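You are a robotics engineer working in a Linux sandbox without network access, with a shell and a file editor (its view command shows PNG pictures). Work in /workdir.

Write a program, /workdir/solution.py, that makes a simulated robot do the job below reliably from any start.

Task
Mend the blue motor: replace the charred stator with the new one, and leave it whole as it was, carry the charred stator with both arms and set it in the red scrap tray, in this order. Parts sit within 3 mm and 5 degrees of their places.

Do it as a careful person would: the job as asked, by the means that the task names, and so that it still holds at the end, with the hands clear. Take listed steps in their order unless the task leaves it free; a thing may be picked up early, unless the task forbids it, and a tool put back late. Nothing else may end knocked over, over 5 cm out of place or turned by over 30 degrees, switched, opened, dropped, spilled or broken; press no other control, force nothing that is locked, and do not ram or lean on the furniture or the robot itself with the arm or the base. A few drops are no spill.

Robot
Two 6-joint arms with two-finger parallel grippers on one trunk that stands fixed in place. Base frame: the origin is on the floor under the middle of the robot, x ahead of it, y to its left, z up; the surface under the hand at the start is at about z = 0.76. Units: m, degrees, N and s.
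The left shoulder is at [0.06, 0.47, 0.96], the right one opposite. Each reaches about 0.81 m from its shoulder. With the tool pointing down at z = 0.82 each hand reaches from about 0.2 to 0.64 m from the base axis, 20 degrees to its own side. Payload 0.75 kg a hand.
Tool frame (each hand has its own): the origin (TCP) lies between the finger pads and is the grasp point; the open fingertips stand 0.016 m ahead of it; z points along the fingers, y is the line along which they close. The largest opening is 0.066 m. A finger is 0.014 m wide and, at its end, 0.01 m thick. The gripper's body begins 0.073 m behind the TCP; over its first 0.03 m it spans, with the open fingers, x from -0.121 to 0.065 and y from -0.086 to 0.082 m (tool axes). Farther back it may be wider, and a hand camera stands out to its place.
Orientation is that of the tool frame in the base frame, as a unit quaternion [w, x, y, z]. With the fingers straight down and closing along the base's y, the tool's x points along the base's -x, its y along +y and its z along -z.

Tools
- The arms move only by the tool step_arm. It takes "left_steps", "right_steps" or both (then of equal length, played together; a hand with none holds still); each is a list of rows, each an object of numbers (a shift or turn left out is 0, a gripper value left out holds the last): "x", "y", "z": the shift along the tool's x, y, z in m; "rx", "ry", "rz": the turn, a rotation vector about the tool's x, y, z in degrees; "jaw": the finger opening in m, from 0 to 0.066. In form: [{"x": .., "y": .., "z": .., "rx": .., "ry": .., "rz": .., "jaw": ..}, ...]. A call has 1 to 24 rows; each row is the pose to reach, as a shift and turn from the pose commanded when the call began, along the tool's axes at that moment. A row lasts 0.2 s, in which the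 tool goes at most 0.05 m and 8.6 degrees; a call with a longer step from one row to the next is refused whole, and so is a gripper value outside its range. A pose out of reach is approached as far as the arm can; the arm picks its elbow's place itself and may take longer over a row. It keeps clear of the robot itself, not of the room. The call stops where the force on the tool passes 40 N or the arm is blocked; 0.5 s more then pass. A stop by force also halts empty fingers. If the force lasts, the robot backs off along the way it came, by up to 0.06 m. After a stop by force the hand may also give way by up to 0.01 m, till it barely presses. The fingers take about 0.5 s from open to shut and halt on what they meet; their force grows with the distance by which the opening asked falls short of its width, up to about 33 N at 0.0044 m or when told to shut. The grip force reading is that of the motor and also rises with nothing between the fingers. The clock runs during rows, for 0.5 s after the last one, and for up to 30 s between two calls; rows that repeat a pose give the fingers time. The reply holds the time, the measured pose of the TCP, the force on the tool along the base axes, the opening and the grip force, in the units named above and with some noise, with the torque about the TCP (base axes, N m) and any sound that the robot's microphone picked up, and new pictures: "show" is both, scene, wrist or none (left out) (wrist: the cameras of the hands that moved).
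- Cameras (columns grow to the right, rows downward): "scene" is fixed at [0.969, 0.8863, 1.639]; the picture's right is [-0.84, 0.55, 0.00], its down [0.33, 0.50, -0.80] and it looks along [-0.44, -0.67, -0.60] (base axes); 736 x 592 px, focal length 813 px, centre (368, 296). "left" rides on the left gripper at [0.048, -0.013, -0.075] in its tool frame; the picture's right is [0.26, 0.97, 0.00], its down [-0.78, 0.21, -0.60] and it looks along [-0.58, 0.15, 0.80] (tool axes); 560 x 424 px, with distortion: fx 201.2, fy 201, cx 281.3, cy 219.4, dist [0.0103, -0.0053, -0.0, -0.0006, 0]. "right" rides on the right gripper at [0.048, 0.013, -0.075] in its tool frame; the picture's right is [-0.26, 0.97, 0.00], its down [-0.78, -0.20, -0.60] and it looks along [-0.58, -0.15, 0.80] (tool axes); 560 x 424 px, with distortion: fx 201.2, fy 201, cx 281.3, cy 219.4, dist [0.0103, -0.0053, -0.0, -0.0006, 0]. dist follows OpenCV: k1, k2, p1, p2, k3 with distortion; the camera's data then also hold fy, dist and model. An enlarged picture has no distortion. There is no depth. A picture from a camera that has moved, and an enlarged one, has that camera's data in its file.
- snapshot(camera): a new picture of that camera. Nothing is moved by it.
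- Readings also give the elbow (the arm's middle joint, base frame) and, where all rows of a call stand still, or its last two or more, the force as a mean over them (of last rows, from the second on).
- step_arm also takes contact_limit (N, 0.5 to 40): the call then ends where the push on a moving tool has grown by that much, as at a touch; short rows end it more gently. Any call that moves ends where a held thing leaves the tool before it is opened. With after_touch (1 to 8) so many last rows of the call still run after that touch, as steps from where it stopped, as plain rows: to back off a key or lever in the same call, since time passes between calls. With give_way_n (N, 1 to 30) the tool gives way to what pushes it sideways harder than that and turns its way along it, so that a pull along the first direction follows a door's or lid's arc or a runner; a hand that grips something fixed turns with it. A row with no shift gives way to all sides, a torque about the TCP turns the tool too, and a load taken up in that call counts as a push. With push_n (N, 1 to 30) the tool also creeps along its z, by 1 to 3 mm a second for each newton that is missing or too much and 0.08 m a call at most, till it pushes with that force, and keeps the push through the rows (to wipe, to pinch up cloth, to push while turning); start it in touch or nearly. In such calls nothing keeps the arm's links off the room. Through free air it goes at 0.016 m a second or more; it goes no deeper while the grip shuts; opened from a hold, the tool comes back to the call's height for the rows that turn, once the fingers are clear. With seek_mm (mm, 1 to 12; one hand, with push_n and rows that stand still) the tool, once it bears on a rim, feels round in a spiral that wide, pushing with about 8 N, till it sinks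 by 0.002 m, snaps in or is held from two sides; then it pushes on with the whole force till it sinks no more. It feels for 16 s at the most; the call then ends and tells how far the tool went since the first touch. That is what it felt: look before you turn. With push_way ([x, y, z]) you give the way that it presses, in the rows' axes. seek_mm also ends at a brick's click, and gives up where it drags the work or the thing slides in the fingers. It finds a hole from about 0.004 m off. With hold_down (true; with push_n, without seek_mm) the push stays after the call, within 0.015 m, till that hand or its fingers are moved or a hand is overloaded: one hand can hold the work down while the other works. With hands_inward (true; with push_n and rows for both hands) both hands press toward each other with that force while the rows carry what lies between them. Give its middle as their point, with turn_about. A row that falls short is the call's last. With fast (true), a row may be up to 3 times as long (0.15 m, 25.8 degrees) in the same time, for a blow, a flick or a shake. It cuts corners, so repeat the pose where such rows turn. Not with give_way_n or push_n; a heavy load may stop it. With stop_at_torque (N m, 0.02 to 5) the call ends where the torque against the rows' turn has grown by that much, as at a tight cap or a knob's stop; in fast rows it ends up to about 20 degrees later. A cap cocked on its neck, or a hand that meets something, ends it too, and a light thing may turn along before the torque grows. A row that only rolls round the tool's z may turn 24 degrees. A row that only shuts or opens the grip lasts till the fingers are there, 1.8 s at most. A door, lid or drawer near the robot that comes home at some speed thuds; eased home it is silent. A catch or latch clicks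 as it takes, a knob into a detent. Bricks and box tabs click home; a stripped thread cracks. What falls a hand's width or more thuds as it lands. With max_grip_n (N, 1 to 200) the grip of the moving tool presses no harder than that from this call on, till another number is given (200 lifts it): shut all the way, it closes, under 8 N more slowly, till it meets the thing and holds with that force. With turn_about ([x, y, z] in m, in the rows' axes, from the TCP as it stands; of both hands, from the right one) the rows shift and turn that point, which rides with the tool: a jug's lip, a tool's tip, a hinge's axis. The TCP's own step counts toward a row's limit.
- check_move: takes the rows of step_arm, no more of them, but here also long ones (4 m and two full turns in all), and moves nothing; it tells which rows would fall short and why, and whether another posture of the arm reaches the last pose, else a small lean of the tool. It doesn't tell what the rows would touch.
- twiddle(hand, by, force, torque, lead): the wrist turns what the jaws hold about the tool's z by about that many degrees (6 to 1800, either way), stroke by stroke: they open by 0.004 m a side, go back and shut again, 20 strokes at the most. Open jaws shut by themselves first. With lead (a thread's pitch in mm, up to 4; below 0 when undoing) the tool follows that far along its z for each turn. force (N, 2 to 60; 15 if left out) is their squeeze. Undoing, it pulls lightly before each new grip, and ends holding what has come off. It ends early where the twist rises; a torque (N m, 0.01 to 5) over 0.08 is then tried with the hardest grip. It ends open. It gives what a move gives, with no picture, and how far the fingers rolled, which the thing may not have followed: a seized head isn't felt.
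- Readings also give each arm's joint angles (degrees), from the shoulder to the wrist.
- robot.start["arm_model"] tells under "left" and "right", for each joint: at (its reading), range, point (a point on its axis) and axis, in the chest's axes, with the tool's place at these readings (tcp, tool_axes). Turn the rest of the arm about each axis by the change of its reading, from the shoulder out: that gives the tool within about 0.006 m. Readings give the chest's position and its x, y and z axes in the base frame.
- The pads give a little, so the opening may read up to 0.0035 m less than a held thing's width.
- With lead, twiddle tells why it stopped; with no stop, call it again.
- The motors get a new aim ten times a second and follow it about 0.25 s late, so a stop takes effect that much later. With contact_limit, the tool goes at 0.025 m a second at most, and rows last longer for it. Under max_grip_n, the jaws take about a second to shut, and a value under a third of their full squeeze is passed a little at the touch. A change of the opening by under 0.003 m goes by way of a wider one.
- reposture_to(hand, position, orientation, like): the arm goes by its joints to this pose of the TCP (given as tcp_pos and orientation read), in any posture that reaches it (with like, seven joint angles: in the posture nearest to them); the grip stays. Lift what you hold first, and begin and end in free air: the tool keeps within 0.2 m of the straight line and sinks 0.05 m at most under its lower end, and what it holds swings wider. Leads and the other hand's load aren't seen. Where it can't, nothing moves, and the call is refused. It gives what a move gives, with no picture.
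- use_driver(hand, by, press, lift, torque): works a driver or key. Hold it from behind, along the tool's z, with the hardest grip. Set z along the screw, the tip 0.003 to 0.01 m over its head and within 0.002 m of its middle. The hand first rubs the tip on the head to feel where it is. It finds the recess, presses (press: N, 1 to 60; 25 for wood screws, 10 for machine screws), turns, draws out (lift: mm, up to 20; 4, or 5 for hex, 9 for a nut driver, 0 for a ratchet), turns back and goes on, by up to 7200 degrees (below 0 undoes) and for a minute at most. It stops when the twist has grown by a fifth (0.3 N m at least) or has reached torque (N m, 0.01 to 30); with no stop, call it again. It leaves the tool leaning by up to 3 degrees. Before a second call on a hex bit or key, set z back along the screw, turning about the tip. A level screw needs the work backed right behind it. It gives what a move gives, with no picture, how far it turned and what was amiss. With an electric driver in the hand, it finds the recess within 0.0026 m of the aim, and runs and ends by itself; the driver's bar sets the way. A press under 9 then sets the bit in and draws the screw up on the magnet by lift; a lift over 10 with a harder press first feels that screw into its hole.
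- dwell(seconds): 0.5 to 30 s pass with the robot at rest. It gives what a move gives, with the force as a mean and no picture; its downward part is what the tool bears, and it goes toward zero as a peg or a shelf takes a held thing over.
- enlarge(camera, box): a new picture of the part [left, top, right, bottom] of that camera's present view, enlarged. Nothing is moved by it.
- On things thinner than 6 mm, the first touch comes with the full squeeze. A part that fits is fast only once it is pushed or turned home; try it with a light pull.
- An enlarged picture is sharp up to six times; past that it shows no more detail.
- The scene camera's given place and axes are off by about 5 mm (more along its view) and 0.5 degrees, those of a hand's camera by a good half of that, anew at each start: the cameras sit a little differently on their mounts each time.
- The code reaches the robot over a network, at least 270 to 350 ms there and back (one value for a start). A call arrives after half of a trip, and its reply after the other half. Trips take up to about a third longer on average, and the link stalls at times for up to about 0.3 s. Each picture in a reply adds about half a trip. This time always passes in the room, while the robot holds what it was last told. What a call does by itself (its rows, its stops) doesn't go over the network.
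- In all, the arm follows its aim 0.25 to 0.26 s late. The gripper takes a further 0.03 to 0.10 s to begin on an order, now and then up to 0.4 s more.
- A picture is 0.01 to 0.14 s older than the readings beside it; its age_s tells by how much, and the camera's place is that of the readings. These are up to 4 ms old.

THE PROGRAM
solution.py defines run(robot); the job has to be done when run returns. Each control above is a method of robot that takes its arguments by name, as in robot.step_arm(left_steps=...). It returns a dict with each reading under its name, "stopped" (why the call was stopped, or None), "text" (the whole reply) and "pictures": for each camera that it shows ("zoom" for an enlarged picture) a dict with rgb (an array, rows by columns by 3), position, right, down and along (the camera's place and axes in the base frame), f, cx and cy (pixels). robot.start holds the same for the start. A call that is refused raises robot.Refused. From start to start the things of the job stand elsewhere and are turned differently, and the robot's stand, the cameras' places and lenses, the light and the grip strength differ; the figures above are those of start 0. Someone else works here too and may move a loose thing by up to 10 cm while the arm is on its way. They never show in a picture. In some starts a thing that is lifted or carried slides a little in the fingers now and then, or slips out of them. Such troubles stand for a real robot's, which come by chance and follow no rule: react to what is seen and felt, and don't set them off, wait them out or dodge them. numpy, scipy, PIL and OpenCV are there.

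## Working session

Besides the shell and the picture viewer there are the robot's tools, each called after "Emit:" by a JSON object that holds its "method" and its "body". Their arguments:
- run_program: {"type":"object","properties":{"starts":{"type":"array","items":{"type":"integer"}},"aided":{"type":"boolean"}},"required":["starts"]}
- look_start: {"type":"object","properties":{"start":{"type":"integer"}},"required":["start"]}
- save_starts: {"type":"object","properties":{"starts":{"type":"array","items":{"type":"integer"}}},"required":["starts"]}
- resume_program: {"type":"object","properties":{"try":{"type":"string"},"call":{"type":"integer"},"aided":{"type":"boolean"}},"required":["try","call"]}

Start 0 reads:
time: 0.0
left_tcp_pos: [0.3505, 0.031, 1.0131]
left_orientation: [-0.005, 0.003, 1.0, 0.006]
left_wrist_force: [-0.4, -0.9, 0.0]
left_wrist_torque: [0.04, -0.02, -0.03]
left_opening: 0.066
left_gripper_force: 0.0
left_joint angles: [56.5, 39.1, 0.0, 39.9, 0.1, 102.0, 56.1]
left_elbow: [0.1886, 0.2744, 1.1552]
right_tcp_pos: [0.385, -0.3295, 1.0338]
right_orientation: [-0.006, -0.001, 1.0, -0.002]
right_wrist_force: [-0.3, 0.8, 0.0]
right_wrist_torque: [-0.05, 0.02, -0.01]
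right_opening: 0.0659
right_gripper_force: 0.0
right_joint angles: [23.4, -0.3, 0.0, 95.4, 0.0, 85.7, 23.2]
right_elbow: [0.1122, -0.4474, 1.2571]
chest position: [0.0001, -0.0, 0.9599]
chest axes: [[1.0, 0.0, 0.0], [0.0, 1.0, 0.0], [0.0, 0.0, 1.0]]
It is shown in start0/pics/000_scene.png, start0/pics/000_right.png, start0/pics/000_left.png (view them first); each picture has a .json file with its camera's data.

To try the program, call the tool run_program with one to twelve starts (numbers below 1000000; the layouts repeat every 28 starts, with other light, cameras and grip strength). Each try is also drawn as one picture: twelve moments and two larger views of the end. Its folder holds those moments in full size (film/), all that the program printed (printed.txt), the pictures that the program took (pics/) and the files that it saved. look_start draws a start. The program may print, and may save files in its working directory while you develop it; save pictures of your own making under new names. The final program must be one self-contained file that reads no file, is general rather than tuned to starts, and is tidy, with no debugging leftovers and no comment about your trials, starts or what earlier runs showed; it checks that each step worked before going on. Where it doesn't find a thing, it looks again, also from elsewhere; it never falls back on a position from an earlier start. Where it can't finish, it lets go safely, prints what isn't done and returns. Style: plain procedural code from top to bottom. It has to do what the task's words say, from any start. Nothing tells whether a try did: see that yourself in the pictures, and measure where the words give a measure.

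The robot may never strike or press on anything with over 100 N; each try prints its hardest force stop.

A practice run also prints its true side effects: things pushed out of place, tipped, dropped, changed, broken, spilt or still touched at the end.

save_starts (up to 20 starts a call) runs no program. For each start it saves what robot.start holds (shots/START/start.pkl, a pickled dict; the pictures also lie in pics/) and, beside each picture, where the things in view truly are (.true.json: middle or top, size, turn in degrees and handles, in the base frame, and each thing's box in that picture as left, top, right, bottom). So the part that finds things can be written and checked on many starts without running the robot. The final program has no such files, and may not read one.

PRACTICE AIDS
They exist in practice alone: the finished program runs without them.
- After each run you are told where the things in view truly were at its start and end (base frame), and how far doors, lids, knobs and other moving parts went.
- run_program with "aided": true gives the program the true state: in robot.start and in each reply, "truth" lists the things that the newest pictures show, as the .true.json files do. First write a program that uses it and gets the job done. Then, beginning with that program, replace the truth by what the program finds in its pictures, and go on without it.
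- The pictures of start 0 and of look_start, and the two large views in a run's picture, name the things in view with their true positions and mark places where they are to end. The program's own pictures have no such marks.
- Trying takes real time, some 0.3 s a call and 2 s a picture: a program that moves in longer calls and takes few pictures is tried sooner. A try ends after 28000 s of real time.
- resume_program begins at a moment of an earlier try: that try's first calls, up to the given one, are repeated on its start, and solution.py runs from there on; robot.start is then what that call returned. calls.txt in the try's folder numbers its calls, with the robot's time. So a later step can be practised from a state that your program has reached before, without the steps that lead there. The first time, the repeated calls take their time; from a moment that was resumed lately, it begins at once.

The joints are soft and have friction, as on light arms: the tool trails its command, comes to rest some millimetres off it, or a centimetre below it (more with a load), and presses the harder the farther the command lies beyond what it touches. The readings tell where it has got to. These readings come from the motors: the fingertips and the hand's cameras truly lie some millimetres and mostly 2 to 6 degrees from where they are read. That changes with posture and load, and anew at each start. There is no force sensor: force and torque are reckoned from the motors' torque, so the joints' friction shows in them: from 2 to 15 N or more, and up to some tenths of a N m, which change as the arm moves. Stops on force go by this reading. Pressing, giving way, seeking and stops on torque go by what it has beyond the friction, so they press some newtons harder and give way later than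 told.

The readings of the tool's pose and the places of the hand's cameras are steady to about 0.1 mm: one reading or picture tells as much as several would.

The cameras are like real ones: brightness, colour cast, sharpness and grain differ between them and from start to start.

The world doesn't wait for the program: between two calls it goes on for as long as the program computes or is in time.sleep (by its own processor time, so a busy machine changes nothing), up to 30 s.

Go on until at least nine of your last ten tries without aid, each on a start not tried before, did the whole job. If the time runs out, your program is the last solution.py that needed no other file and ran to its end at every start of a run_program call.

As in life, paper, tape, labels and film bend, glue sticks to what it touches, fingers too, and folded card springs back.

```bash
cd /workdir; ls -laR . | head -50; cat start0/pics/*.json; nproc; python3 -V; pip list 2>/dev/null | head -50
```

```text
.:
total 16
drwxr-xr-x  4 agent agent 4096 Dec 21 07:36 .
drwxr-xr-x 22 root  root  4096 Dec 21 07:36 ..
drwxr-xr-x  2 agent agent 4096 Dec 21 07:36 pics
drwxr-xr-x  3 agent agent 4096 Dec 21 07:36 start0

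./pics:
total 8
drwxr-xr-x 2 agent agent 4096 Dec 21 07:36 .
drwxr-xr-x 4 agent agent 4096 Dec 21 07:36 ..

./start0:
total 12
drwxr-xr-x 3 agent agent 4096 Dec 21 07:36 .
drwxr-xr-x 4 agent agent 4096 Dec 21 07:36 ..
drwxr-xr-x 2 agent agent 4096 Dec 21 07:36 pics

./start0/pics:
total 1272
drwxr-xr-x 2 agent agent   4096 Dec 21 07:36 .
drwxr-xr-x 3 agent agent   4096 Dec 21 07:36 ..
-rw-r--r-- 1 agent agent    273 Jan  1  1970 000_left.json
-rw-r--r-- 1 agent agent 327231 Jan  1  1970 000_left.png
-rw-r--r-- 1 agent agent    276 Jan  1  1970 000_right.json
-rw-r--r-- 1 agent agent 318936 Jan  1  1970 000_right.png
-rw-r--r-- 1 agent agent    195 Jan  1  1970 000_scene.json
-rw-r--r-- 1 agent agent 634376 Jan  1  1970 000_scene.png
{"position": [0.3026, 0.0183, 1.0882], "right": [-0.2499, 0.9682, 0.0144], "down": [0.783, 0.1933, 0.5913], "along": [0.5696, 0.159, -0.8064], "f": 201.2, "cx": 281.3, "cy": 219.4, "fy": 201.0, "dist": [0.0103, -0.0053, -0.0, -0.0006, 0], "model": "radial", "age_s": 0.033}{"position": [0.3382, -0.3168, 1.109], "right": [0.2549, 0.9669, -0.0094], "down": [0.7836, -0.2009, 0.588], "along": [0.5666, -0.1572, -0.8088], "f": 201.2, "cx": 281.3, "cy": 219.4, "fy": 201.0, "dist": [0.0103, -0.0053, -0.0, -0.0006, 0], "model": "radial", "age_s": 0.046}{"position": [0.969, 0.8863, 1.639], "right": [-0.8377, 0.5461, 0.0], "down": [0.3272, 0.502, -0.8006], "along": [-0.4372, -0.6707, -0.5992], "f": 813.3, "cx": 368.0, "cy": 296.0, "age_s": 0.063}2
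Python 3.13.15
```

View /workdir/start0/pics/000_scene.png

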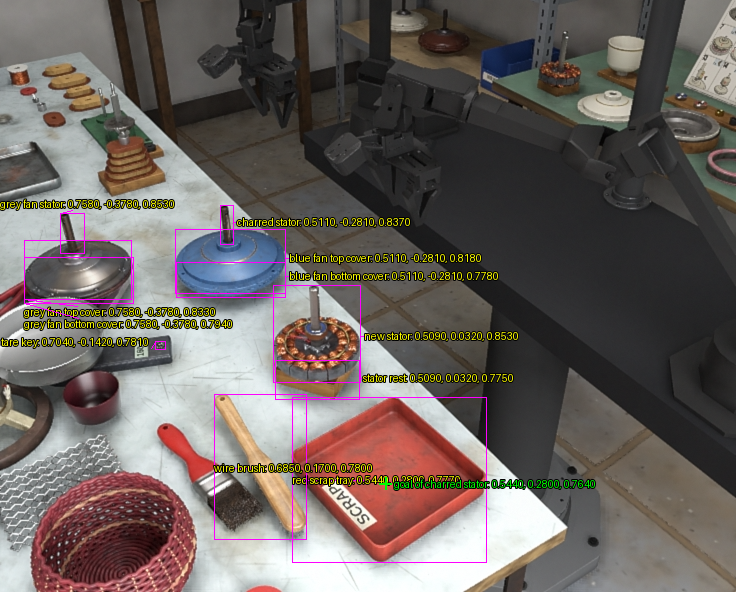

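View /workdir/start0/pics/000_right.png

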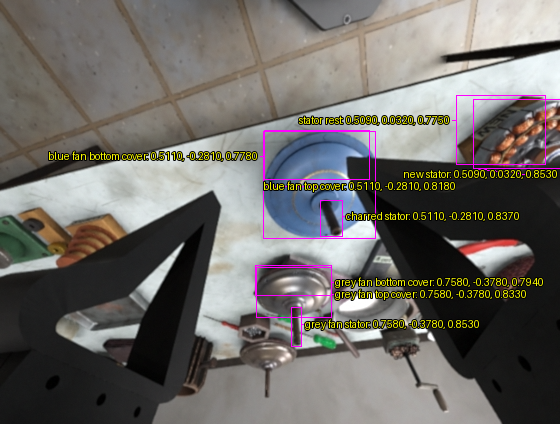

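View /workdir/start0/pics/000_left.png

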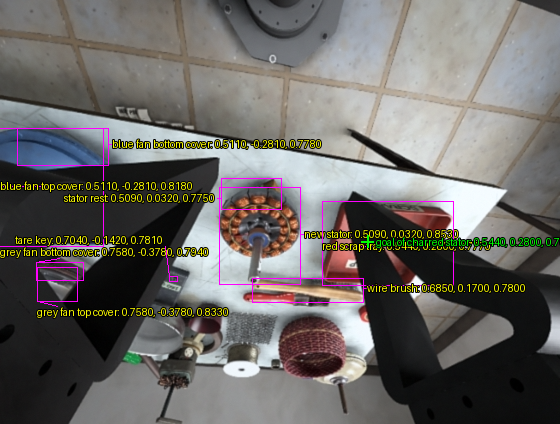

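Emit:
{"method": "save_starts", "body": {"starts": [0,1,2,3,4,5,6,7,8,9,10,11,12,13,14,15,16,17,18,19]}}

```text
shots/0: start.pkl, pics/000_scene.true.json, pics/000_right.true.json, pics/000_left.true.json
shots/1: start.pkl, pics/000_scene.true.json, pics/000_right.true.json, pics/000_left.true.json
shots/2: start.pkl, pics/000_scene.true.json, pics/000_right.true.json, pics/000_left.true.json
shots/3: start.pkl, pics/000_scene.true.json, pics/000_right.true.json, pics/000_left.true.json
shots/4: start.pkl, pics/000_scene.true.json, pics/000_right.true.json, pics/000_left.true.json
shots/5: start.pkl, pics/000_scene.true.json, pics/000_right.true.json, pics/000_left.true.json
shots/6: start.pkl, pics/000_scene.true.json, pics/000_right.true.json, pics/000_left.true.json
shots/7: start.pkl, pics/000_scene.true.json, pics/000_right.true.json, pics/000_left.true.json
shots/8: start.pkl, pics/000_scene.true.json, pics/000_right.true.json, pics/000_left.true.json
shots/9: start.pkl, pics/000_scene.true.json, pics/000_right.true.json, pics/000_left.true.json
shots/10: start.pkl, pics/000_scene.true.json, pics/000_right.true.json, pics/000_left.true.json
shots/11: start.pkl, pics/000_scene.true.json, pics/000_right.true.json, pics/000_left.true.json
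shots/12: start.pkl, pics/000_scene.true.json, pics/000_right.true.json, pics/000_left.true.json
shots/13: start.pkl, pics/000_scene.true.json, pics/000_right.true.json, pics/000_left.true.json
shots/14: start.pkl, pics/000_scene.true.json, pics/000_right.true.json, pics/000_left.true.json
shots/15: start.pkl, pics/000_scene.true.json, pics/000_right.true.json, pics/000_left.true.json
shots/16: start.pkl, pics/000_scene.true.json, pics/000_right.true.json, pics/000_left.true.json
shots/17: start.pkl, pics/000_scene.true.json, pics/000_right.true.json, pics/000_left.true.json
shots/18: start.pkl, pics/000_scene.true.json, pics/000_right.true.json, pics/000_left.true.json
shots/19: start.pkl, pics/000_scene.true.json, pics/000_right.true.json, pics/000_left.true.json
```

```bash
cd /workdir; ls -R shots | head -30; python3 -c "import numpy, scipy, cv2, PIL; print(numpy.__version__, scipy.__version__, cv2.__version__, PIL.__version__)"; python3 -c "import matplotlib; print(matplotlib.__version__)"; python3 -c "import mujoco"; free -g
```

```text
shots:
0
1
10
11
12
13
14
15
16
17
18
19
2
3
4
5
6
7
8
9

shots/0:
pics
start.pkl

shots/0/pics:
000_left.json
000_left.png
000_left.true.json
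2.3.5 1.16.1 4.12.0 12.3.0
               total        used        free      shared  buff/cache   available
Mem:               3           0           3           0           0           3
Swap:              0           0           0Traceback (most recent call last):
  File "<string>", line 1, in <module>
    import matplotlib; print(matplotlib.__version__)
    ^^^^^^^^^^^^^^^^^
ModuleNotFoundError: No module named 'matplotlib'
```

```bash
cd /workdir; cat shots/0/pics/000_scene.true.json; echo; python3 -c "
import pickle
s=pickle.load(open('shots/0/start.pkl','rb'))
for k,v in s.items():
    if k!='pictures': print(k, v)
for k,v in s['pictures'].items(): print(k, {a:(b if a!='rgb' else b.shape) for a,b in v.items()})
"
```

```text
{"time_s": 0.0, "things": [{"name": "blue fan bottom cover", "centre": [0.511, -0.281, 0.778], "size": [0.196, 0.196, 0.036], "yaw": -90.0, "tilt": 0, "foot_top_z": [0.76, 0.796], "box": [176, 262, 285, 297]}, {"name": "new stator", "centre": [0.509, 0.032, 0.853], "size": [0.135, 0.135, 0.145], "yaw": -55.0, "tilt": 0, "foot_top_z": [0.781, 0.926], "handles": [[0.509, 0.032, 0.889]], "box": [273, 285, 360, 382]}, {"name": "blue fan top cover", "centre": [0.511, -0.281, 0.818], "size": [0.196, 0.196, 0.044], "yaw": -90.0, "tilt": 0, "foot_top_z": [0.796, 0.84], "box": [175, 229, 285, 293]}, {"name": "charred stator", "centre": [0.511, -0.281, 0.837], "size": [0.135, 0.135, 0.145], "yaw": -90.0, "tilt": 0, "foot_top_z": [0.765, 0.91], "handles": [[0.511, -0.281, 0.873]], "box": [220, 205, 233, 244]}, {"name": "scrap", "top": [0.544, 0.28, 0.764], "size": [0.194, 0.184], "yaw": -85.0}, {"name": "stator rest", "centre": [0.509, 0.032, 0.775], "size": [0.1, 0.1, 0.03], "yaw": -55.0, "tilt": 0, "foot_top_z": [0.76, 0.79], "box": [275, 360, 359, 399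]}, {"name": "red scrap tray", "centre": [0.544, 0.28, 0.777], "size": [0.2, 0.19, 0.035], "yaw": -85.0, "tilt": 0, "foot_top_z": [0.76, 0.795], "box": [292, 397, 486, 562]}, {"name": "grey fan top cover", "centre": [0.758, -0.378, 0.833], "size": [0.18, 0.18, 0.043], "yaw": 130.0, "tilt": 0, "foot_top_z": [0.812, 0.855], "box": [24, 240, 131, 299]}, {"name": "wire brush", "centre": [0.685, 0.17, 0.78], "size": [0.266, 0.03, 0.04], "yaw": 87.0, "tilt": 0, "foot_top_z": [0.76, 0.8], "handles": [[0.681, 0.094, 0.793]], "box": [214, 394, 306, 539]}, {"name": "grey fan stator", "centre": [0.758, -0.378, 0.853], "size": [0.124, 0.124, 0.145], "yaw": 130.0, "tilt": 0, "foot_top_z": [0.781, 0.926], "box": [60, 213, 84, 253]}, {"name": "grey fan bottom cover", "centre": [0.758, -0.378, 0.794], "size": [0.184, 0.184, 0.036], "yaw": 130.0, "tilt": 0, "foot_top_z": [0.776, 0.812], "box": [24, 257, 133, 303]}, {"name": "tare key", "centre": [0.704, -0.142, 0.781], "handles": [[0.704, -0.142, 0.783]], "moves": "slides", "axis": [0.0, 0.0, -1.0], "now": -0.0, "shut_open": [0.0, 0.002], "box": [155, 341, 165, 349]}]}
stopped None
text time: 0.0
left_tcp_pos: [0.3505, 0.031, 1.0131]
left_orientation: [-0.005, 0.003, 1.0, 0.006]
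left_wrist_force: [-0.4, -0.9, 0.0]
left_wrist_torque: [0.04, -0.02, -0.03]
left_opening: 0.066
left_gripper_force: 0.0
left_joint angles: [56.5, 39.1, 0.0, 39.9, 0.1, 102.0, 56.1]
left_elbow: [0.1886, 0.2744, 1.1552]
right_tcp_pos: [0.385, -0.3295, 1.0338]
right_orientation: [-0.006, -0.001, 1.0, -0.002]
right_wrist_force: [-0.3, 0.8, 0.0]
right_wrist_torque: [-0.05, 0.02, -0.01]
right_opening: 0.0659
right_gripper_force: 0.0
right_joint angles: [23.4, -0.3, 0.0, 95.4, 0.0, 85.7, 23.2]
right_elbow: [0.1122, -0.4474, 1.2571]
chest position: [0.0001, -0.0, 0.9599]
chest axes: [[1.0, 0.0, 0.0], [0.0, 1.0, 0.0], [0.0, 0.0, 1.0]]
time 0.0
left_tcp_pos [0.3505, 0.031, 1.0131]
left_orientation [-0.005, 0.003, 1.0, 0.006]
left_wrist_force [-0.4, -0.9, 0.0]
left_wrist_torque [0.04, -0.02, -0.03]
left_opening 0.066
left_gripper_force 0.0
left_joint angles [56.5, 39.1, 0.0, 39.9, 0.1, 102.0, 56.1]
left_elbow [0.1886, 0.2744, 1.1552]
right_tcp_pos [0.385, -0.3295, 1.0338]
right_orientation [-0.006, -0.001, 1.0, -0.002]
right_wrist_force [-0.3, 0.8, 0.0]
right_wrist_torque [-0.05, 0.02, -0.01]
right_opening 0.0659
right_gripper_force 0.0
right_joint angles [23.4, -0.3, 0.0, 95.4, 0.0, 85.7, 23.2]
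right_elbow [0.1122, -0.4474, 1.2571]
chest position [0.0001, -0.0, 0.9599]
chest axes [[1.0, 0.0, 0.0], [0.0, 1.0, 0.0], [0.0, 0.0, 1.0]]
arm_model {'left': {'at': [56.48, 39.07, 0.0, 39.9, 0.11, 101.96, 56.13], 'range': [[-175.0, 175.0], [-104.0, 70.0], [0.0, 0.0], [2.0, 178.0], [-175.0, 175.0], [-105.0, 126.0], [-175.0, 175.0]], 'point': [[0.06, 0.47, -0.0481], [0.06, 0.47, 0.0], [0.06, 0.47, 0.0], [0.19, 0.2738, 0.1954], [0.2984, 0.1102, 0.2336], [0.3526, 0.0283, 0.2528], [0.3515, 0.0297, 0.148]], 'axis': [[0.0, 0.0, -1.0], [0.8337, 0.5523, 0.0], [0.0, 0.0, 0.0], [0.8337, 0.5523, 0.0], [-0.5421, 0.8183, -0.1913], [0.8339, 0.552, -0.0019], [0.0106, -0.0126, 0.9999]], 'slides': [False, False, False, False, False, False, False], 'tcp': [0.3506, 0.0309, 0.053], 'tool_axes': [[-0.9999, 0.0056, 0.0098], [0.0057, 0.9999, 0.0125], [-0.0098, 0.0126, -0.9999]]}, 'right': {'at': [23.37, -0.28, 0.0, 95.4, -0.01, 85.73, 23.23], 'range': [[-175.0, 175.0], [-104.0, 70.0], [0.0, 0.0], [2.0, 178.0], [-175.0, 175.0], [-105.0, 126.0], [-175.0, 175.0]], 'point': [[0.06, -0.47, -0.048], [0.06, -0.47, 0.0], [0.06, -0.47, 0.0], [0.1133, -0.4469, 0.3003], [0.2962, -0.3679, 0.2824], [0.3876, -0.3284, 0.2735], [0.3862, -0.329, 0.1688]], 'axis': [[0.0, 0.0, 1.0], [-0.3967, 0.9179, 0.0], [0.0, 0.0, 0.0], [-0.3967, 0.9179, 0.0], [0.9143, 0.3951, -0.0893], [-0.3967, 0.9179, -0.0002], [-0.0136, -0.006, -0.9999]], 'slides': [False, False, False, False, False, False, False], 'tcp': [0.385, -0.3296, 0.0738], 'tool_axes': [[-0.9999, -0.0017, 0.0128], [-0.0018, 1.0, -0.006], [-0.0128, -0.006, -0.9999]]}}
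scene {'position': array([0.969 , 0.8863, 1.639 ]), 'right': array([-0.8377,  0.5461,  0.    ]), 'down': array([ 0.3272,  0.502 , -0.8006]), 'along': array([-0.4372, -0.6707, -0.5992]), 'f': 813.3, 'cx': 368.0, 'cy': 296.0, 'age_s': 0.063, 'rgb': (592, 736, 3)}
right {'position': array([ 0.3382, -0.3168,  1.109 ]), 'right': array([ 0.2549,  0.9669, -0.0094]), 'down': array([ 0.7836, -0.2009,  0.588 ]), 'along': array([ 0.5666, -0.1572, -0.8088]), 'f': 201.2, 'cx': 281.3, 'cy': 219.4, 'fy': 201.0, 'dist': array([ 0.0103, -0.0053, -0.    , -0.0006,  0.    ]), 'model': 'radial', 'age_s': 0.046, 'rgb': (424, 560, 3)}
left {'position': array([0.3026, 0.0183, 1.0882]), 'right': array([-0.2499,  0.9682,  0.0144]), 'down': array([0.783 , 0.1933, 0.5913]), 'along': array([ 0.5696,  0.159 , -0.8064]), 'f': 201.2, 'cx': 281.3, 'cy': 219.4, 'fy': 201.0, 'dist': array([ 0.0103, -0.0053, -0.    , -0.0006,  0.    ]), 'model': 'radial', 'age_s': 0.033, 'rgb': (424, 560, 3)}
```

Emit:
{"method": "save_starts", "body": {"starts": [20,21,22,23,24,25,26,27,28,29,30,31,32,33,34,35,36,37,38,39]}}

```text
shots/20: start.pkl, pics/000_scene.true.json, pics/000_right.true.json, pics/000_left.true.json
shots/21: start.pkl, pics/000_scene.true.json, pics/000_right.true.json, pics/000_left.true.json
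shots/22: start.pkl, pics/000_scene.true.json, pics/000_right.true.json, pics/000_left.true.json
shots/23: start.pkl, pics/000_scene.true.json, pics/000_right.true.json, pics/000_left.true.json
shots/24: start.pkl, pics/000_scene.true.json, pics/000_right.true.json, pics/000_left.true.json
shots/25: start.pkl, pics/000_scene.true.json, pics/000_right.true.json, pics/000_left.true.json
shots/26: start.pkl, pics/000_scene.true.json, pics/000_right.true.json, pics/000_left.true.json
shots/27: start.pkl, pics/000_scene.true.json, pics/000_right.true.json, pics/000_left.true.json
shots/28: start.pkl, pics/000_scene.true.json, pics/000_right.true.json, pics/000_left.true.json
shots/29: start.pkl, pics/000_scene.true.json, pics/000_right.true.json, pics/000_left.true.json
shots/30: start.pkl, pics/000_scene.true.json, pics/000_right.true.json, pics/000_left.true.json
shots/31: start.pkl, pics/000_scene.true.json, pics/000_right.true.json, pics/000_left.true.json
shots/32: start.pkl, pics/000_scene.true.json, pics/000_right.true.json, pics/000_left.true.json
shots/33: start.pkl, pics/000_scene.true.json, pics/000_right.true.json, pics/000_left.true.json
shots/34: start.pkl, pics/000_scene.true.json, pics/000_right.true.json, pics/000_left.true.json
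shots/35: start.pkl, pics/000_scene.true.json, pics/000_right.true.json, pics/000_left.true.json
shots/36: start.pkl, pics/000_scene.true.json, pics/000_right.true.json, pics/000_left.true.json
shots/37: start.pkl, pics/000_scene.true.json, pics/000_right.true.json, pics/000_left.true.json
shots/38: start.pkl, pics/000_scene.true.json, pics/000_right.true.json, pics/000_left.true.json
shots/39: start.pkl, pics/000_scene.true.json, pics/000_right.true.json, pics/000_left.true.json
```

```bash
cd /workdir; mkdir -p dev; cat > dev/tab.py <<'E'
import json,pickle,numpy as np
for s in range(40):
    T={}
    for c in ('scene','left','right'):
        for t in json.load(open(f'shots/{s}/pics/000_{c}.true.json'))['things']: T[t['name']]=t
    st=pickle.load(open(f'shots/{s}/start.pkl','rb'))
    def f(n):
        t=T.get(n)
        if not t: return '-'
        return f"{t['centre']} {t['size']} y{t['yaw']}"
    print(s,'TOP',f('blue fan top cover'),'BOT',f('blue fan bottom cover'),'\n   CH',f('charred stator'),'NEW',f('new stator'),'\n   REST',f('stator rest'),'TRAY',f('red scrap tray'))
    print('   cam',st['pictures']['scene']['position'],st['pictures']['scene']['f'],st['left_tcp_pos'],st['right_tcp_pos'],[ (n,T[n].get('centre')) for n in T if n not in ('blue fan top cover','blue fan bottom cover','charred stator','new stator','stator rest','red scrap tray','scrap','grey fan stator','grey fan bottom cover')])
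E
python3 dev/tab.py
```

```text
0 TOP [0.511, -0.281, 0.818] [0.196, 0.196, 0.044] y-90.0 BOT [0.511, -0.281, 0.778] [0.196, 0.196, 0.036] y-90.0 
   CH [0.511, -0.281, 0.837] [0.135, 0.135, 0.145] y-90.0 NEW [0.509, 0.032, 0.853] [0.135, 0.135, 0.145] y-55.0 
   REST [0.509, 0.032, 0.775] [0.1, 0.1, 0.03] y-55.0 TRAY [0.544, 0.28, 0.777] [0.2, 0.19, 0.035] y-85.0
   cam [0.969  0.8863 1.639 ] 813.3 [0.3505, 0.031, 1.0131] [0.385, -0.3295, 1.0338] [('grey fan top cover', [0.758, -0.378, 0.833]), ('wire brush', [0.685, 0.17, 0.78]), ('tare key', [0.704, -0.142, 0.781])]
1 TOP [0.521, -0.183, 0.818] [0.196, 0.196, 0.044] y-88.0 BOT [0.521, -0.183, 0.778] [0.196, 0.196, 0.036] y-88.0 
   CH [0.521, -0.183, 0.837] [0.135, 0.135, 0.145] y-88.0 NEW [0.529, 0.028, 0.853] [0.135, 0.135, 0.145] y-81.0 
   REST [0.529, 0.028, 0.775] [0.1, 0.1, 0.03] y-81.0 TRAY [0.508, 0.23, 0.777] [0.2, 0.19, 0.035] y-91.0
   cam [1.2564 0.5608 1.6094] 813.3 [0.3444, 0.0739, 0.9814] [0.3551, -0.2868, 1.0247] [('wire brush', [0.685, 0.17, 0.78]), ('tare key', [0.704, -0.142, 0.781])]
2 TOP [0.478, -0.226, 0.818] [0.196, 0.196, 0.044] y-97.0 BOT [0.478, -0.226, 0.778] [0.196, 0.196, 0.036] y-97.0 
   CH [0.478, -0.226, 0.837] [0.135, 0.135, 0.145] y-97.0 NEW [0.502, 0.013, 0.853] [0.135, 0.135, 0.145] y-82.0 
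   REST [0.502, 0.013, 0.775] [0.1, 0.1, 0.03] y-82.0 TRAY [0.528, 0.29, 0.777] [0.2, 0.19, 0.035] y-88.0
   cam [0.803  0.3624 1.6508] 693.7 [0.3439, 0.0776, 1.0338] [0.4255, -0.3, 1.0053] [('grey fan top cover', [0.758, -0.378, 0.833]), ('tare key', [0.704, -0.142, 0.781]), ('notebook', [0.79, -0.341, 0.768]), ('wire brush', [0.685, 0.17, 0.78])]
3 TOP [0.486, -0.246, 0.818] [0.196, 0.196, 0.044] y-73.0 BOT [0.486, -0.246, 0.778] [0.196, 0.196, 0.036] y-73.0 
   CH [0.486, -0.246, 0.837] [0.135, 0.135, 0.145] y-73.0 NEW [0.515, -0.018, 0.853] [0.135, 0.135, 0.145] y-97.0 
   REST [0.515, -0.018, 0.775] [0.1, 0.1, 0.03] y-97.0 TRAY -
   cam [0.8557 0.5456 1.5358] 714.8 [0.2852, 0.0408, 1.0613] [0.3601, -0.3145, 1.0604] []
4 TOP [0.502, -0.203, 0.818] [0.196, 0.196, 0.044] y-94.0 BOT [0.502, -0.203, 0.778] [0.196, 0.196, 0.036] y-94.0 
   CH [0.502, -0.203, 0.837] [0.135, 0.135, 0.145] y-94.0 NEW [0.524, 0.006, 0.853] [0.135, 0.135, 0.145] y-78.0 
   REST [0.524, 0.006, 0.775] [0.1, 0.1, 0.03] y-78.0 TRAY [0.528, 0.239, 0.777] [0.2, 0.19, 0.035] y-78.0
   cam [0.919  0.4375 1.5082] 722.9 [0.3475, 0.0565, 1.0333] [0.2981, -0.1899, 1.1095] [('wire brush', [0.685, 0.17, 0.78])]
5 TOP [0.517, -0.2, 0.818] [0.196, 0.196, 0.044] y-95.0 BOT [0.517, -0.2, 0.778] [0.196, 0.196, 0.036] y-95.0 
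   CH [0.517, -0.2, 0.837] [0.135, 0.135, 0.145] y-95.0 NEW [0.549, 0.01, 0.853] [0.135, 0.135, 0.145] y-93.0 
   REST [0.549, 0.01, 0.775] [0.1, 0.1, 0.03] y-93.0 TRAY [0.58, 0.22, 0.777] [0.2, 0.19, 0.035] y-95.0
   cam [ 1.24   -0.6366  1.5274] 555.6 [0.3444, 0.0736, 1.0142] [0.2705, -0.7665, 1.0686] [('black cone', [0.51, -0.88, 0.778]), ('cone holder', [0.54, -0.88, 0.768]), ('sample former set', [0.59, -0.785, 0.823]), ('brass thumb nut', [0.57, -0.88, 0.783])]
6 TOP [0.508, -0.211, 0.818] [0.196, 0.196, 0.044] y-95.0 BOT [0.508, -0.211, 0.778] [0.196, 0.196, 0.036] y-95.0 
   CH [0.508, -0.211, 0.837] [0.135, 0.135, 0.145] y-95.0 NEW [0.51, 0.016, 0.853] [0.135, 0.135, 0.145] y-128.0 
   REST [0.51, 0.016, 0.775] [0.1, 0.1, 0.03] y-128.0 TRAY [0.547, 0.282, 0.777] [0.2, 0.19, 0.035] y-91.0
   cam [ 0.7682 -0.6203  1.4078] 612.4 [0.3456, 0.0663, 0.9815] [0.4125, -0.2552, 1.0147] [('tare key', [0.704, -0.142, 0.781]), ('grey fan top cover', [0.758, -0.378, 0.833]), ('wire brush', [0.685, 0.17, 0.78])]
7 TOP [0.49, -0.181, 0.818] [0.196, 0.196, 0.044] y-71.0 BOT [0.49, -0.181, 0.778] [0.196, 0.196, 0.036] y-71.0 
   CH [0.49, -0.181, 0.837] [0.135, 0.135, 0.145] y-71.0 NEW [0.526, 0.032, 0.853] [0.135, 0.135, 0.145] y-88.0 
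   REST [0.526, 0.032, 0.775] [0.1, 0.1, 0.03] y-88.0 TRAY [0.52, 0.256, 0.777] [0.2, 0.19, 0.035] y-95.0
   cam [0.964  0.4966 1.4242] 751.1 [0.3381, 0.1009, 1.0087] [0.3132, -0.1634, 1.0723] [('wire brush', [0.685, 0.17, 0.78])]
8 TOP [0.558, -0.193, 0.818] [0.196, 0.196, 0.044] y-92.0 BOT [0.558, -0.193, 0.778] [0.196, 0.196, 0.036] y-92.0 
   CH [0.558, -0.193, 0.837] [0.135, 0.135, 0.145] y-92.0 NEW [0.571, -0.003, 0.853] [0.135, 0.135, 0.145] y-91.0 
   REST [0.571, -0.003, 0.775] [0.1, 0.1, 0.03] y-91.0 TRAY [0.581, 0.195, 0.777] [0.2, 0.19, 0.035] y-82.0
   cam [0.9852 0.4716 1.4084] 792.5 [0.3366, 0.1036, 1.0165] [0.362, -0.2078, 1.0403] []
9 TOP [0.534, -0.256, 0.818] [0.196, 0.196, 0.044] y-98.0 BOT [0.534, -0.256, 0.778] [0.196, 0.196, 0.036] y-98.0 
   CH [0.534, -0.256, 0.837] [0.135, 0.135, 0.145] y-98.0 NEW [0.578, -0.057, 0.853] [0.135, 0.135, 0.145] y-91.0 
   REST [0.578, -0.057, 0.775] [0.1, 0.1, 0.03] y-91.0 TRAY [0.589, 0.173, 0.777] [0.2, 0.19, 0.035] y-92.0
   cam [ 1.2085 -0.0776  1.3642] 777.1 [0.3446, 0.0724, 0.981] [0.3376, -0.2468, 1.1086] [('wire brush', [0.735, 0.07, 0.78])]
10 TOP [0.551, -0.234, 0.818] [0.196, 0.196, 0.044] y-95.0 BOT [0.551, -0.234, 0.778] [0.196, 0.196, 0.036] y-95.0 
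   CH [0.551, -0.234, 0.837] [0.135, 0.135, 0.145] y-95.0 NEW [0.53, 0.024, 0.853] [0.135, 0.135, 0.145] y-94.0 
   REST [0.53, 0.024, 0.775] [0.1, 0.1, 0.03] y-94.0 TRAY [0.592, 0.274, 0.777] [0.2, 0.19, 0.035] y-88.0
   cam [1.1848 0.2759 1.3878] 696.2 [0.3424, 0.0856, 1.042] [0.38, -0.3151, 1.045] []
11 TOP [0.509, -0.346, 0.818] [0.196, 0.196, 0.044] y-91.0 BOT [0.509, -0.346, 0.778] [0.196, 0.196, 0.036] y-91.0 
   CH [0.509, -0.346, 0.837] [0.135, 0.135, 0.145] y-91.0 NEW [0.524, -0.048, 0.853] [0.135, 0.135, 0.145] y-117.0 
   REST [0.524, -0.048, 0.775] [0.1, 0.1, 0.03] y-117.0 TRAY [0.51, 0.207, 0.777] [0.2, 0.19, 0.035] y-87.0
   cam [0.8792 0.42   1.5412] 668.3 [0.3514, 0.018, 1.0086] [0.335, -0.3664, 1.0359] [('wire brush', [0.685, 0.12, 0.78])]
12 TOP [0.497, -0.227, 0.818] [0.196, 0.196, 0.044] y-87.0 BOT [0.497, -0.227, 0.778] [0.196, 0.196, 0.036] y-87.0 
   CH [0.497, -0.227, 0.837] [0.135, 0.135, 0.145] y-87.0 NEW [0.506, 0.002, 0.853] [0.135, 0.135, 0.145] y-98.0 
   REST [0.506, 0.002, 0.775] [0.1, 0.1, 0.03] y-98.0 TRAY [0.515, 0.277, 0.777] [0.2, 0.19, 0.035] y-82.0
   cam [1.1326 0.2576 1.4093] 703.8 [0.3469, 0.0624, 1.0262] [0.4057, -0.2551, 1.0054] [('tare key', [0.704, -0.142, 0.781]), ('grey fan top cover', [0.758, -0.378, 0.833]), ('wire brush', [0.685, 0.17, 0.78])]
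13 TOP [0.502, -0.195, 0.818] [0.196, 0.196, 0.044] y-98.0 BOT [0.502, -0.195, 0.778] [0.196, 0.196, 0.036] y-98.0 
   CH [0.502, -0.195, 0.837] [0.135, 0.135, 0.145] y-98.0 NEW [0.548, 0.026, 0.853] [0.135, 0.135, 0.145] y-96.0 
   REST [0.548, 0.026, 0.775] [0.1, 0.1, 0.03] y-96.0 TRAY [0.548, 0.297, 0.777] [0.2, 0.19, 0.035] y-90.0
   cam [1.0731 0.4049 1.4162] 716.1 [0.3371, 0.1028, 1.0314] [0.3529, -0.2228, 1.0563] [('wire brush', [0.685, 0.17, 0.78])]
14 TOP [0.566, -0.216, 0.818] [0.196, 0.196, 0.044] y-90.0 BOT [0.566, -0.216, 0.778] [0.196, 0.196, 0.036] y-90.0 
   CH [0.566, -0.216, 0.837] [0.135, 0.135, 0.145] y-90.0 NEW [0.536, 0.012, 0.853] [0.135, 0.135, 0.145] y-92.0 
   REST [0.536, 0.012, 0.775] [0.1, 0.1, 0.03] y-92.0 TRAY [0.564, 0.222, 0.777] [0.2, 0.19, 0.035] y-90.0
   cam [1.0636 0.3459 1.4478] 731.2 [0.347, 0.0592, 0.9807] [0.3494, -0.2286, 1.0738] [('wire brush', [0.735, 0.12, 0.78])]
15 TOP [0.549, -0.24, 0.818] [0.196, 0.196, 0.044] y-98.0 BOT [0.549, -0.24, 0.778] [0.196, 0.196, 0.036] y-98.0 
   CH [0.549, -0.24, 0.837] [0.135, 0.135, 0.145] y-98.0 NEW [0.568, -0.021, 0.853] [0.135, 0.135, 0.145] y-106.0 
   REST [0.568, -0.021, 0.775] [0.1, 0.1, 0.03] y-106.0 TRAY [0.59, 0.228, 0.777] [0.2, 0.19, 0.035] y-95.0
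   cam [ 1.1369 -0.2066  1.4717] 787.1 [0.284, 0.0503, 1.0431] [0.3869, -0.3166, 1.0119] []
16 TOP [0.585, -0.268, 0.818] [0.196, 0.196, 0.044] y-109.0 BOT [0.585, -0.268, 0.778] [0.196, 0.196, 0.036] y-109.0 
   CH [0.585, -0.268, 0.837] [0.135, 0.135, 0.145] y-109.0 NEW [0.571, -0.017, 0.853] [0.135, 0.135, 0.145] y-76.0 
   REST [0.571, -0.017, 0.775] [0.1, 0.1, 0.03] y-76.0 TRAY [0.616, 0.275, 0.777] [0.2, 0.19, 0.035] y-92.0
   cam [0.9768 0.6    1.4266] 716.7 [0.3509, 0.0269, 0.98] [0.4197, -0.3177, 1.0524] []
17 TOP [0.56, -0.219, 0.818] [0.196, 0.196, 0.044] y-89.0 BOT [0.56, -0.219, 0.778] [0.196, 0.196, 0.036] y-89.0 
   CH [0.559, -0.219, 0.837] [0.135, 0.135, 0.145] y-89.0 NEW [0.558, -0.013, 0.853] [0.135, 0.135, 0.145] y-81.0 
   REST [0.558, -0.013, 0.775] [0.1, 0.1, 0.03] y-81.0 TRAY -
   cam [0.9558 0.3371 1.5738] 694.3 [0.2866, 0.0302, 1.0425] [0.2946, -0.1956, 1.1074] []
18 TOP [0.472, -0.22, 0.818] [0.196, 0.196, 0.044] y-77.0 BOT [0.472, -0.22, 0.778] [0.196, 0.196, 0.036] y-77.0 
   CH [0.472, -0.22, 0.837] [0.135, 0.135, 0.145] y-77.0 NEW [0.557, -0.005, 0.853] [0.135, 0.135, 0.145] y-78.0 
   REST [0.557, -0.005, 0.775] [0.1, 0.1, 0.03] y-78.0 TRAY [0.527, 0.293, 0.777] [0.2, 0.19, 0.035] y-105.0
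   cam [1.017  0.3277 1.5288] 694.4 [0.3402, 0.0913, 1.0306] [0.4439, -0.3763, 1.0082] [('grey fan top cover', [0.758, -0.378, 0.833]), ('tare key', [0.704, -0.142, 0.781]), ('notebook', [0.79, -0.341, 0.768]), ('sample former set', [0.54, -0.735, 0.823]), ('wire brush', [0.685, 0.17, 0.78])]
19 TOP [0.56, -0.246, 0.818] [0.196, 0.196, 0.044] y-93.0 BOT [0.56, -0.246, 0.778] [0.196, 0.196, 0.036] y-93.0 
   CH [0.56, -0.246, 0.837] [0.135, 0.135, 0.145] y-93.0 NEW [0.521, -0.017, 0.853] [0.135, 0.135, 0.145] y-75.0 
   REST [0.521, -0.017, 0.775] [0.1, 0.1, 0.03] y-75.0 TRAY [0.575, 0.21, 0.777] [0.2, 0.19, 0.035] y-99.0
   cam [1.013  0.2723 1.5521] 700.7 [0.3456, 0.0674, 1.0181] [0.3273, -0.2602, 1.1121] []
20 TOP [0.562, -0.218, 0.818] [0.196, 0.196, 0.044] y-88.0 BOT [0.562, -0.218, 0.778] [0.196, 0.196, 0.036] y-88.0 
   CH [0.562, -0.218, 0.837] [0.135, 0.135, 0.145] y-88.0 NEW [0.531, -0.028, 0.853] [0.135, 0.135, 0.145] y-84.0 
   REST [0.532, -0.028, 0.775] [0.1, 0.1, 0.03] y-84.0 TRAY [0.57, 0.224, 0.777] [0.2, 0.19, 0.035] y-91.0
   cam [ 0.9814 -0.3417  1.5335] 640.7 [0.2805, 0.0666, 1.0652] [0.3356, -0.2485, 1.0469] []
21 TOP [0.561, -0.223, 0.818] [0.196, 0.196, 0.044] y-89.0 BOT [0.561, -0.223, 0.778] [0.196, 0.196, 0.036] y-89.0 
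   CH [0.561, -0.223, 0.837] [0.135, 0.135, 0.145] y-89.0 NEW [0.557, -0.002, 0.853] [0.135, 0.135, 0.145] y-98.0 
   REST [0.557, -0.002, 0.775] [0.1, 0.1, 0.03] y-98.0 TRAY -
   cam [0.9418 0.4555 1.5058] 743.7 [0.2821, 0.0621, 1.0541] [0.3531, -0.2679, 1.0449] []
22 TOP [0.511, -0.199, 0.818] [0.196, 0.196, 0.044] y-94.0 BOT [0.511, -0.199, 0.778] [0.196, 0.196, 0.036] y-94.0 
   CH [0.511, -0.199, 0.837] [0.135, 0.135, 0.145] y-94.0 NEW [0.508, 0.046, 0.853] [0.135, 0.135, 0.145] y-112.0 
   REST [0.508, 0.046, 0.775] [0.1, 0.1, 0.03] y-112.0 TRAY -
   cam [ 0.9526 -1.1851  1.8087] 813.3 [0.2808, 0.0683, 1.067] [0.277, -0.7614, 1.0608] [('black cone', [0.46, -0.83, 0.778]), ('cone holder', [0.49, -0.83, 0.768]), ('brass thumb nut', [0.52, -0.83, 0.783]), ('sample former set', [0.54, -0.735, 0.823])]
23 TOP [0.537, -0.216, 0.818] [0.196, 0.196, 0.044] y-91.0 BOT [0.537, -0.216, 0.778] [0.196, 0.196, 0.036] y-91.0 
   CH [0.537, -0.216, 0.837] [0.135, 0.135, 0.145] y-91.0 NEW [0.585, 0.0, 0.853] [0.135, 0.135, 0.145] y-89.0 
   REST [0.585, 0.0, 0.775] [0.1, 0.1, 0.03] y-89.0 TRAY [0.552, 0.241, 0.777] [0.2, 0.19, 0.035] y-91.0
   cam [1.0201 0.0143 1.5864] 787.2 [0.3401, 0.0905, 0.9811] [0.3809, -0.2623, 1.0729] [('wire brush', [0.735, 0.12, 0.78])]
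24 TOP [0.503, -0.196, 0.818] [0.196, 0.196, 0.044] y-97.0 BOT [0.503, -0.196, 0.778] [0.196, 0.196, 0.036] y-97.0 
   CH [0.503, -0.196, 0.837] [0.135, 0.135, 0.145] y-97.0 NEW [0.511, 0.019, 0.853] [0.135, 0.135, 0.145] y-111.0 
   REST [0.511, 0.019, 0.775] [0.1, 0.1, 0.03] y-111.0 TRAY [0.51, 0.254, 0.777] [0.2, 0.19, 0.035] y-94.0
   cam [1.0595 0.7134 1.7083] 813.3 [0.3416, 0.0855, 0.9816] [0.3656, -0.2012, 1.0124] [('wire brush', [0.685, 0.17, 0.78]), ('tare key', [0.704, -0.142, 0.781])]
25 TOP [0.501, -0.182, 0.818] [0.196, 0.196, 0.044] y-81.0 BOT [0.501, -0.182, 0.778] [0.196, 0.196, 0.036] y-81.0 
   CH [0.501, -0.182, 0.837] [0.135, 0.135, 0.145] y-81.0 NEW [0.529, 0.039, 0.853] [0.135, 0.135, 0.145] y-78.0 
   REST [0.529, 0.039, 0.775] [0.1, 0.1, 0.03] y-78.0 TRAY [0.54, 0.283, 0.777] [0.2, 0.19, 0.035] y-98.0
   cam [ 1.0954 -0.0646  1.4955] 775.2 [0.3438, 0.0782, 1.0235] [0.3108, -0.167, 1.0874] [('wire brush', [0.685, 0.17, 0.78])]
26 TOP [0.509, -0.202, 0.818] [0.196, 0.196, 0.044] y-95.0 BOT [0.509, -0.202, 0.778] [0.196, 0.196, 0.036] y-95.0 
   CH [0.509, -0.202, 0.837] [0.135, 0.135, 0.145] y-95.0 NEW [0.528, 0.018, 0.853] [0.135, 0.135, 0.145] y-56.0 
   REST [0.528, 0.018, 0.775] [0.1, 0.1, 0.03] y-56.0 TRAY [0.538, 0.263, 0.777] [0.2, 0.19, 0.035] y-85.0
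   cam [ 1.0367 -0.426   1.3641] 709.9 [0.2815, 0.0615, 1.0415] [0.3804, -0.3007, 1.0747] []
27 TOP [0.497, -0.254, 0.818] [0.196, 0.196, 0.044] y-94.0 BOT [0.497, -0.254, 0.778] [0.196, 0.196, 0.036] y-94.0 
   CH [0.497, -0.254, 0.837] [0.135, 0.135, 0.145] y-94.0 NEW [0.463, -0.056, 0.853] [0.135, 0.135, 0.145] y-88.0 
   REST [0.463, -0.056, 0.775] [0.1, 0.1, 0.03] y-88.0 TRAY [0.53, 0.188, 0.777] [0.2, 0.19, 0.035] y-102.0
   cam [1.0571 0.2463 1.4483] 716.4 [0.2869, 0.0227, 1.0633] [0.4244, -0.3577, 1.0696] [('tare key', [0.704, -0.242, 0.781]), ('grey fan top cover', [0.758, -0.478, 0.833])]
28 TOP [0.511, -0.281, 0.818] [0.196, 0.196, 0.044] y-90.0 BOT [0.511, -0.281, 0.778] [0.196, 0.196, 0.036] y-90.0 
   CH [0.511, -0.281, 0.837] [0.135, 0.135, 0.145] y-90.0 NEW [0.509, 0.032, 0.853] [0.135, 0.135, 0.145] y-55.0 
   REST [0.509, 0.032, 0.775] [0.1, 0.1, 0.03] y-55.0 TRAY -
   cam [0.8751 0.4899 1.554 ] 712.5 [0.2849, 0.0443, 1.0693] [0.399, -0.3736, 1.0528] [('grey fan top cover', [0.758, -0.378, 0.833])]
29 TOP [0.521, -0.183, 0.818] [0.196, 0.196, 0.044] y-88.0 BOT [0.521, -0.183, 0.778] [0.196, 0.196, 0.036] y-88.0 
   CH [0.521, -0.183, 0.837] [0.135, 0.135, 0.145] y-88.0 NEW [0.529, 0.028, 0.853] [0.135, 0.135, 0.145] y-81.0 
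   REST [0.529, 0.028, 0.775] [0.1, 0.1, 0.03] y-81.0 TRAY [0.508, 0.23, 0.777] [0.2, 0.19, 0.035] y-91.0
   cam [0.9382 0.2716 1.5665] 754.1 [0.2845, 0.0486, 1.0528] [0.3601, -0.2805, 1.0116] [('tare key', [0.704, -0.142, 0.781]), ('grey fan top cover', [0.758, -0.378, 0.833])]
30 TOP [0.478, -0.226, 0.818] [0.196, 0.196, 0.044] y-97.0 BOT [0.478, -0.226, 0.778] [0.196, 0.196, 0.036] y-97.0 
   CH [0.478, -0.226, 0.837] [0.135, 0.135, 0.145] y-97.0 NEW [0.502, 0.013, 0.853] [0.135, 0.135, 0.145] y-82.0 
   REST [0.502, 0.013, 0.775] [0.1, 0.1, 0.03] y-82.0 TRAY [0.528, 0.29, 0.777] [0.2, 0.19, 0.035] y-88.0
   cam [0.7946 0.3674 1.6584] 692.8 [0.3508, 0.0241, 0.9802] [0.3458, -0.2343, 1.0558] [('wire brush', [0.685, 0.17, 0.78]), ('tare key', [0.704, -0.142, 0.781])]
31 TOP [0.486, -0.246, 0.818] [0.196, 0.196, 0.044] y-73.0 BOT [0.486, -0.246, 0.778] [0.196, 0.196, 0.036] y-73.0 
   CH [0.486, -0.246, 0.837] [0.135, 0.135, 0.145] y-73.0 NEW [0.515, -0.017, 0.853] [0.135, 0.135, 0.145] y-97.0 
   REST [0.515, -0.017, 0.775] [0.1, 0.1, 0.03] y-97.0 TRAY [0.519, 0.297, 0.777] [0.2, 0.19, 0.035] y-97.0
   cam [1.3113 0.5697 1.6386] 813.3 [0.3449, 0.071, 1.0274] [0.3368, -0.2474, 1.1028] [('wire brush', [0.685, 0.17, 0.78])]
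32 TOP [0.502, -0.203, 0.818] [0.196, 0.196, 0.044] y-94.0 BOT [0.502, -0.203, 0.778] [0.196, 0.196, 0.036] y-94.0 
   CH [0.502, -0.203, 0.837] [0.135, 0.135, 0.145] y-94.0 NEW [0.524, 0.006, 0.853] [0.135, 0.135, 0.145] y-78.0 
   REST [0.524, 0.006, 0.775] [0.1, 0.1, 0.03] y-78.0 TRAY [0.528, 0.239, 0.777] [0.2, 0.19, 0.035] y-78.0
   cam [0.7537 0.5587 1.5197] 696.6 [0.3395, 0.0938, 0.9815] [0.3612, -0.209, 1.037] [('wire brush', [0.685, 0.17, 0.78]), ('tare key', [0.704, -0.142, 0.781])]
33 TOP [0.517, -0.2, 0.818] [0.196, 0.196, 0.044] y-95.0 BOT [0.517, -0.2, 0.778] [0.196, 0.196, 0.036] y-95.0 
   CH [0.517, -0.2, 0.837] [0.135, 0.135, 0.145] y-95.0 NEW [0.549, 0.011, 0.853] [0.135, 0.135, 0.145] y-93.0 
   REST [0.549, 0.011, 0.775] [0.1, 0.1, 0.03] y-93.0 TRAY [0.58, 0.221, 0.777] [0.2, 0.19, 0.035] y-95.0
   cam [0.9377 0.863  1.6102] 813.3 [0.2763, 0.0831, 1.0628] [0.3462, -0.2333, 1.09] []
34 TOP [0.508, -0.211, 0.818] [0.196, 0.196, 0.044] y-95.0 BOT [0.508, -0.211, 0.778] [0.196, 0.196, 0.036] y-95.0 
   CH [0.508, -0.211, 0.837] [0.135, 0.135, 0.145] y-95.0 NEW [0.51, 0.016, 0.853] [0.135, 0.135, 0.145] y-128.0 
   REST [0.51, 0.016, 0.775] [0.1, 0.1, 0.03] y-128.0 TRAY [0.547, 0.282, 0.777] [0.2, 0.19, 0.035] y-91.0
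   cam [0.8438 0.5986 1.4591] 685.1 [0.2789, 0.0735, 1.0527] [0.302, -0.1827, 1.0954] []
35 TOP [0.49, -0.181, 0.818] [0.196, 0.196, 0.044] y-71.0 BOT [0.49, -0.181, 0.778] [0.196, 0.196, 0.036] y-71.0 
   CH [0.49, -0.181, 0.837] [0.135, 0.135, 0.145] y-71.0 NEW [0.526, 0.032, 0.853] [0.135, 0.135, 0.145] y-88.0 
   REST [0.526, 0.032, 0.775] [0.1, 0.1, 0.03] y-88.0 TRAY [0.52, 0.256, 0.777] [0.2, 0.19, 0.035] y-95.0
   cam [0.8448 0.6065 1.4215] 731.2 [0.3406, 0.0921, 0.9815] [0.3621, -0.2077, 1.0276] [('wire brush', [0.685, 0.17, 0.78]), ('tare key', [0.704, -0.142, 0.781])]
36 TOP [0.558, -0.193, 0.818] [0.196, 0.196, 0.044] y-92.0 BOT [0.558, -0.193, 0.778] [0.196, 0.196, 0.036] y-92.0 
   CH [0.558, -0.193, 0.837] [0.135, 0.135, 0.145] y-92.0 NEW [0.571, -0.003, 0.853] [0.135, 0.135, 0.145] y-91.0 
   REST [0.571, -0.003, 0.775] [0.1, 0.1, 0.03] y-91.0 TRAY [0.581, 0.195, 0.777] [0.2, 0.19, 0.035] y-82.0
   cam [0.8586 0.3122 1.6124] 750.5 [0.3492, 0.0423, 0.9807] [0.3498, -0.2283, 1.0468] [('wire brush', [0.735, 0.12, 0.78])]
37 TOP [0.534, -0.257, 0.818] [0.196, 0.196, 0.044] y-98.0 BOT [0.534, -0.257, 0.778] [0.196, 0.196, 0.036] y-98.0 
   CH [0.534, -0.257, 0.837] [0.135, 0.135, 0.145] y-98.0 NEW [0.577, -0.058, 0.853] [0.135, 0.135, 0.145] y-91.0 
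   REST [0.578, -0.058, 0.775] [0.1, 0.1, 0.03] y-91.0 TRAY [0.589, 0.173, 0.777] [0.2, 0.19, 0.035] y-92.0
   cam [ 1.1708 -0.0894  1.4222] 783.5 [0.3519, 0.009, 0.9802] [0.3384, -0.3061, 1.0386] [('wire brush', [0.735, 0.07, 0.78])]
38 TOP [0.551, -0.234, 0.818] [0.196, 0.196, 0.044] y-95.0 BOT [0.551, -0.234, 0.778] [0.196, 0.196, 0.036] y-95.0 
   CH [0.551, -0.234, 0.837] [0.135, 0.135, 0.145] y-95.0 NEW [0.53, 0.024, 0.853] [0.135, 0.135, 0.145] y-94.0 
   REST [0.53, 0.024, 0.775] [0.1, 0.1, 0.03] y-94.0 TRAY [0.592, 0.274, 0.777] [0.2, 0.19, 0.035] y-88.0
   cam [1.1592 0.0434 1.4971] 720.9 [0.349, 0.0479, 0.9809] [0.3438, -0.2364, 1.0076] []
39 TOP [0.509, -0.346, 0.818] [0.196, 0.196, 0.044] y-91.0 BOT [0.509, -0.346, 0.778] [0.196, 0.196, 0.036] y-91.0 
   CH [0.509, -0.346, 0.837] [0.135, 0.135, 0.145] y-91.0 NEW [0.524, -0.048, 0.853] [0.135, 0.135, 0.145] y-117.0 
   REST [0.524, -0.048, 0.775] [0.1, 0.1, 0.03] y-117.0 TRAY [0.51, 0.207, 0.777] [0.2, 0.19, 0.035] y-87.0
   cam [0.9804 0.3128 1.5376] 641.2 [0.2871, -0.0088, 0.9803] [0.4294, -0.3764, 1.0118] [('grey fan top cover', [0.758, -0.428, 0.833]), ('tare key', [0.704, -0.192, 0.781]), ('notebook', [0.79, -0.391, 0.768])]
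```

```bash
cd /workdir; cat > dev/mont.py <<'E'
import sys,cv2,numpy as np
def mont(files,out,cols,scale=1.0):
    ims=[]
    for f in files:
        im=cv2.imread(f) if isinstance(f,str) else f
        im=cv2.resize(im,None,fx=scale,fy=scale,interpolation=cv2.INTER_AREA if scale<1 else cv2.INTER_CUBIC)
        if isinstance(f,str): cv2.putText(im,f[-32:],(3,14),0,0.45,(0,255,255),1)
        ims.append(im)
    h=max(i.shape[0] for i in ims);w=max(i.shape[1] for i in ims)
    rows=(len(ims)+cols-1)//cols
    M=np.zeros((rows*h,cols*w,3),np.uint8)
    for k,i in enumerate(ims):
        M[k//cols*h:k//cols*h+i.shape[0],k%cols*w:k%cols*w+i.shape[1]]=i
    cv2.imwrite(out,M)
if __name__=='__main__':
    mont(sys.argv[4:],sys.argv[1],int(sys.argv[2]),float(sys.argv[3]))
E
python3 dev/mont.py dev/m1.png 3 0.85 shots/{0,1,2,3,4,5}/pics/000_scene.png; python3 dev/mont.py dev/m2.png 3 0.85 shots/{6,7,8,9,10,11}/pics/000_scene.png
```

```text
(no output)
```

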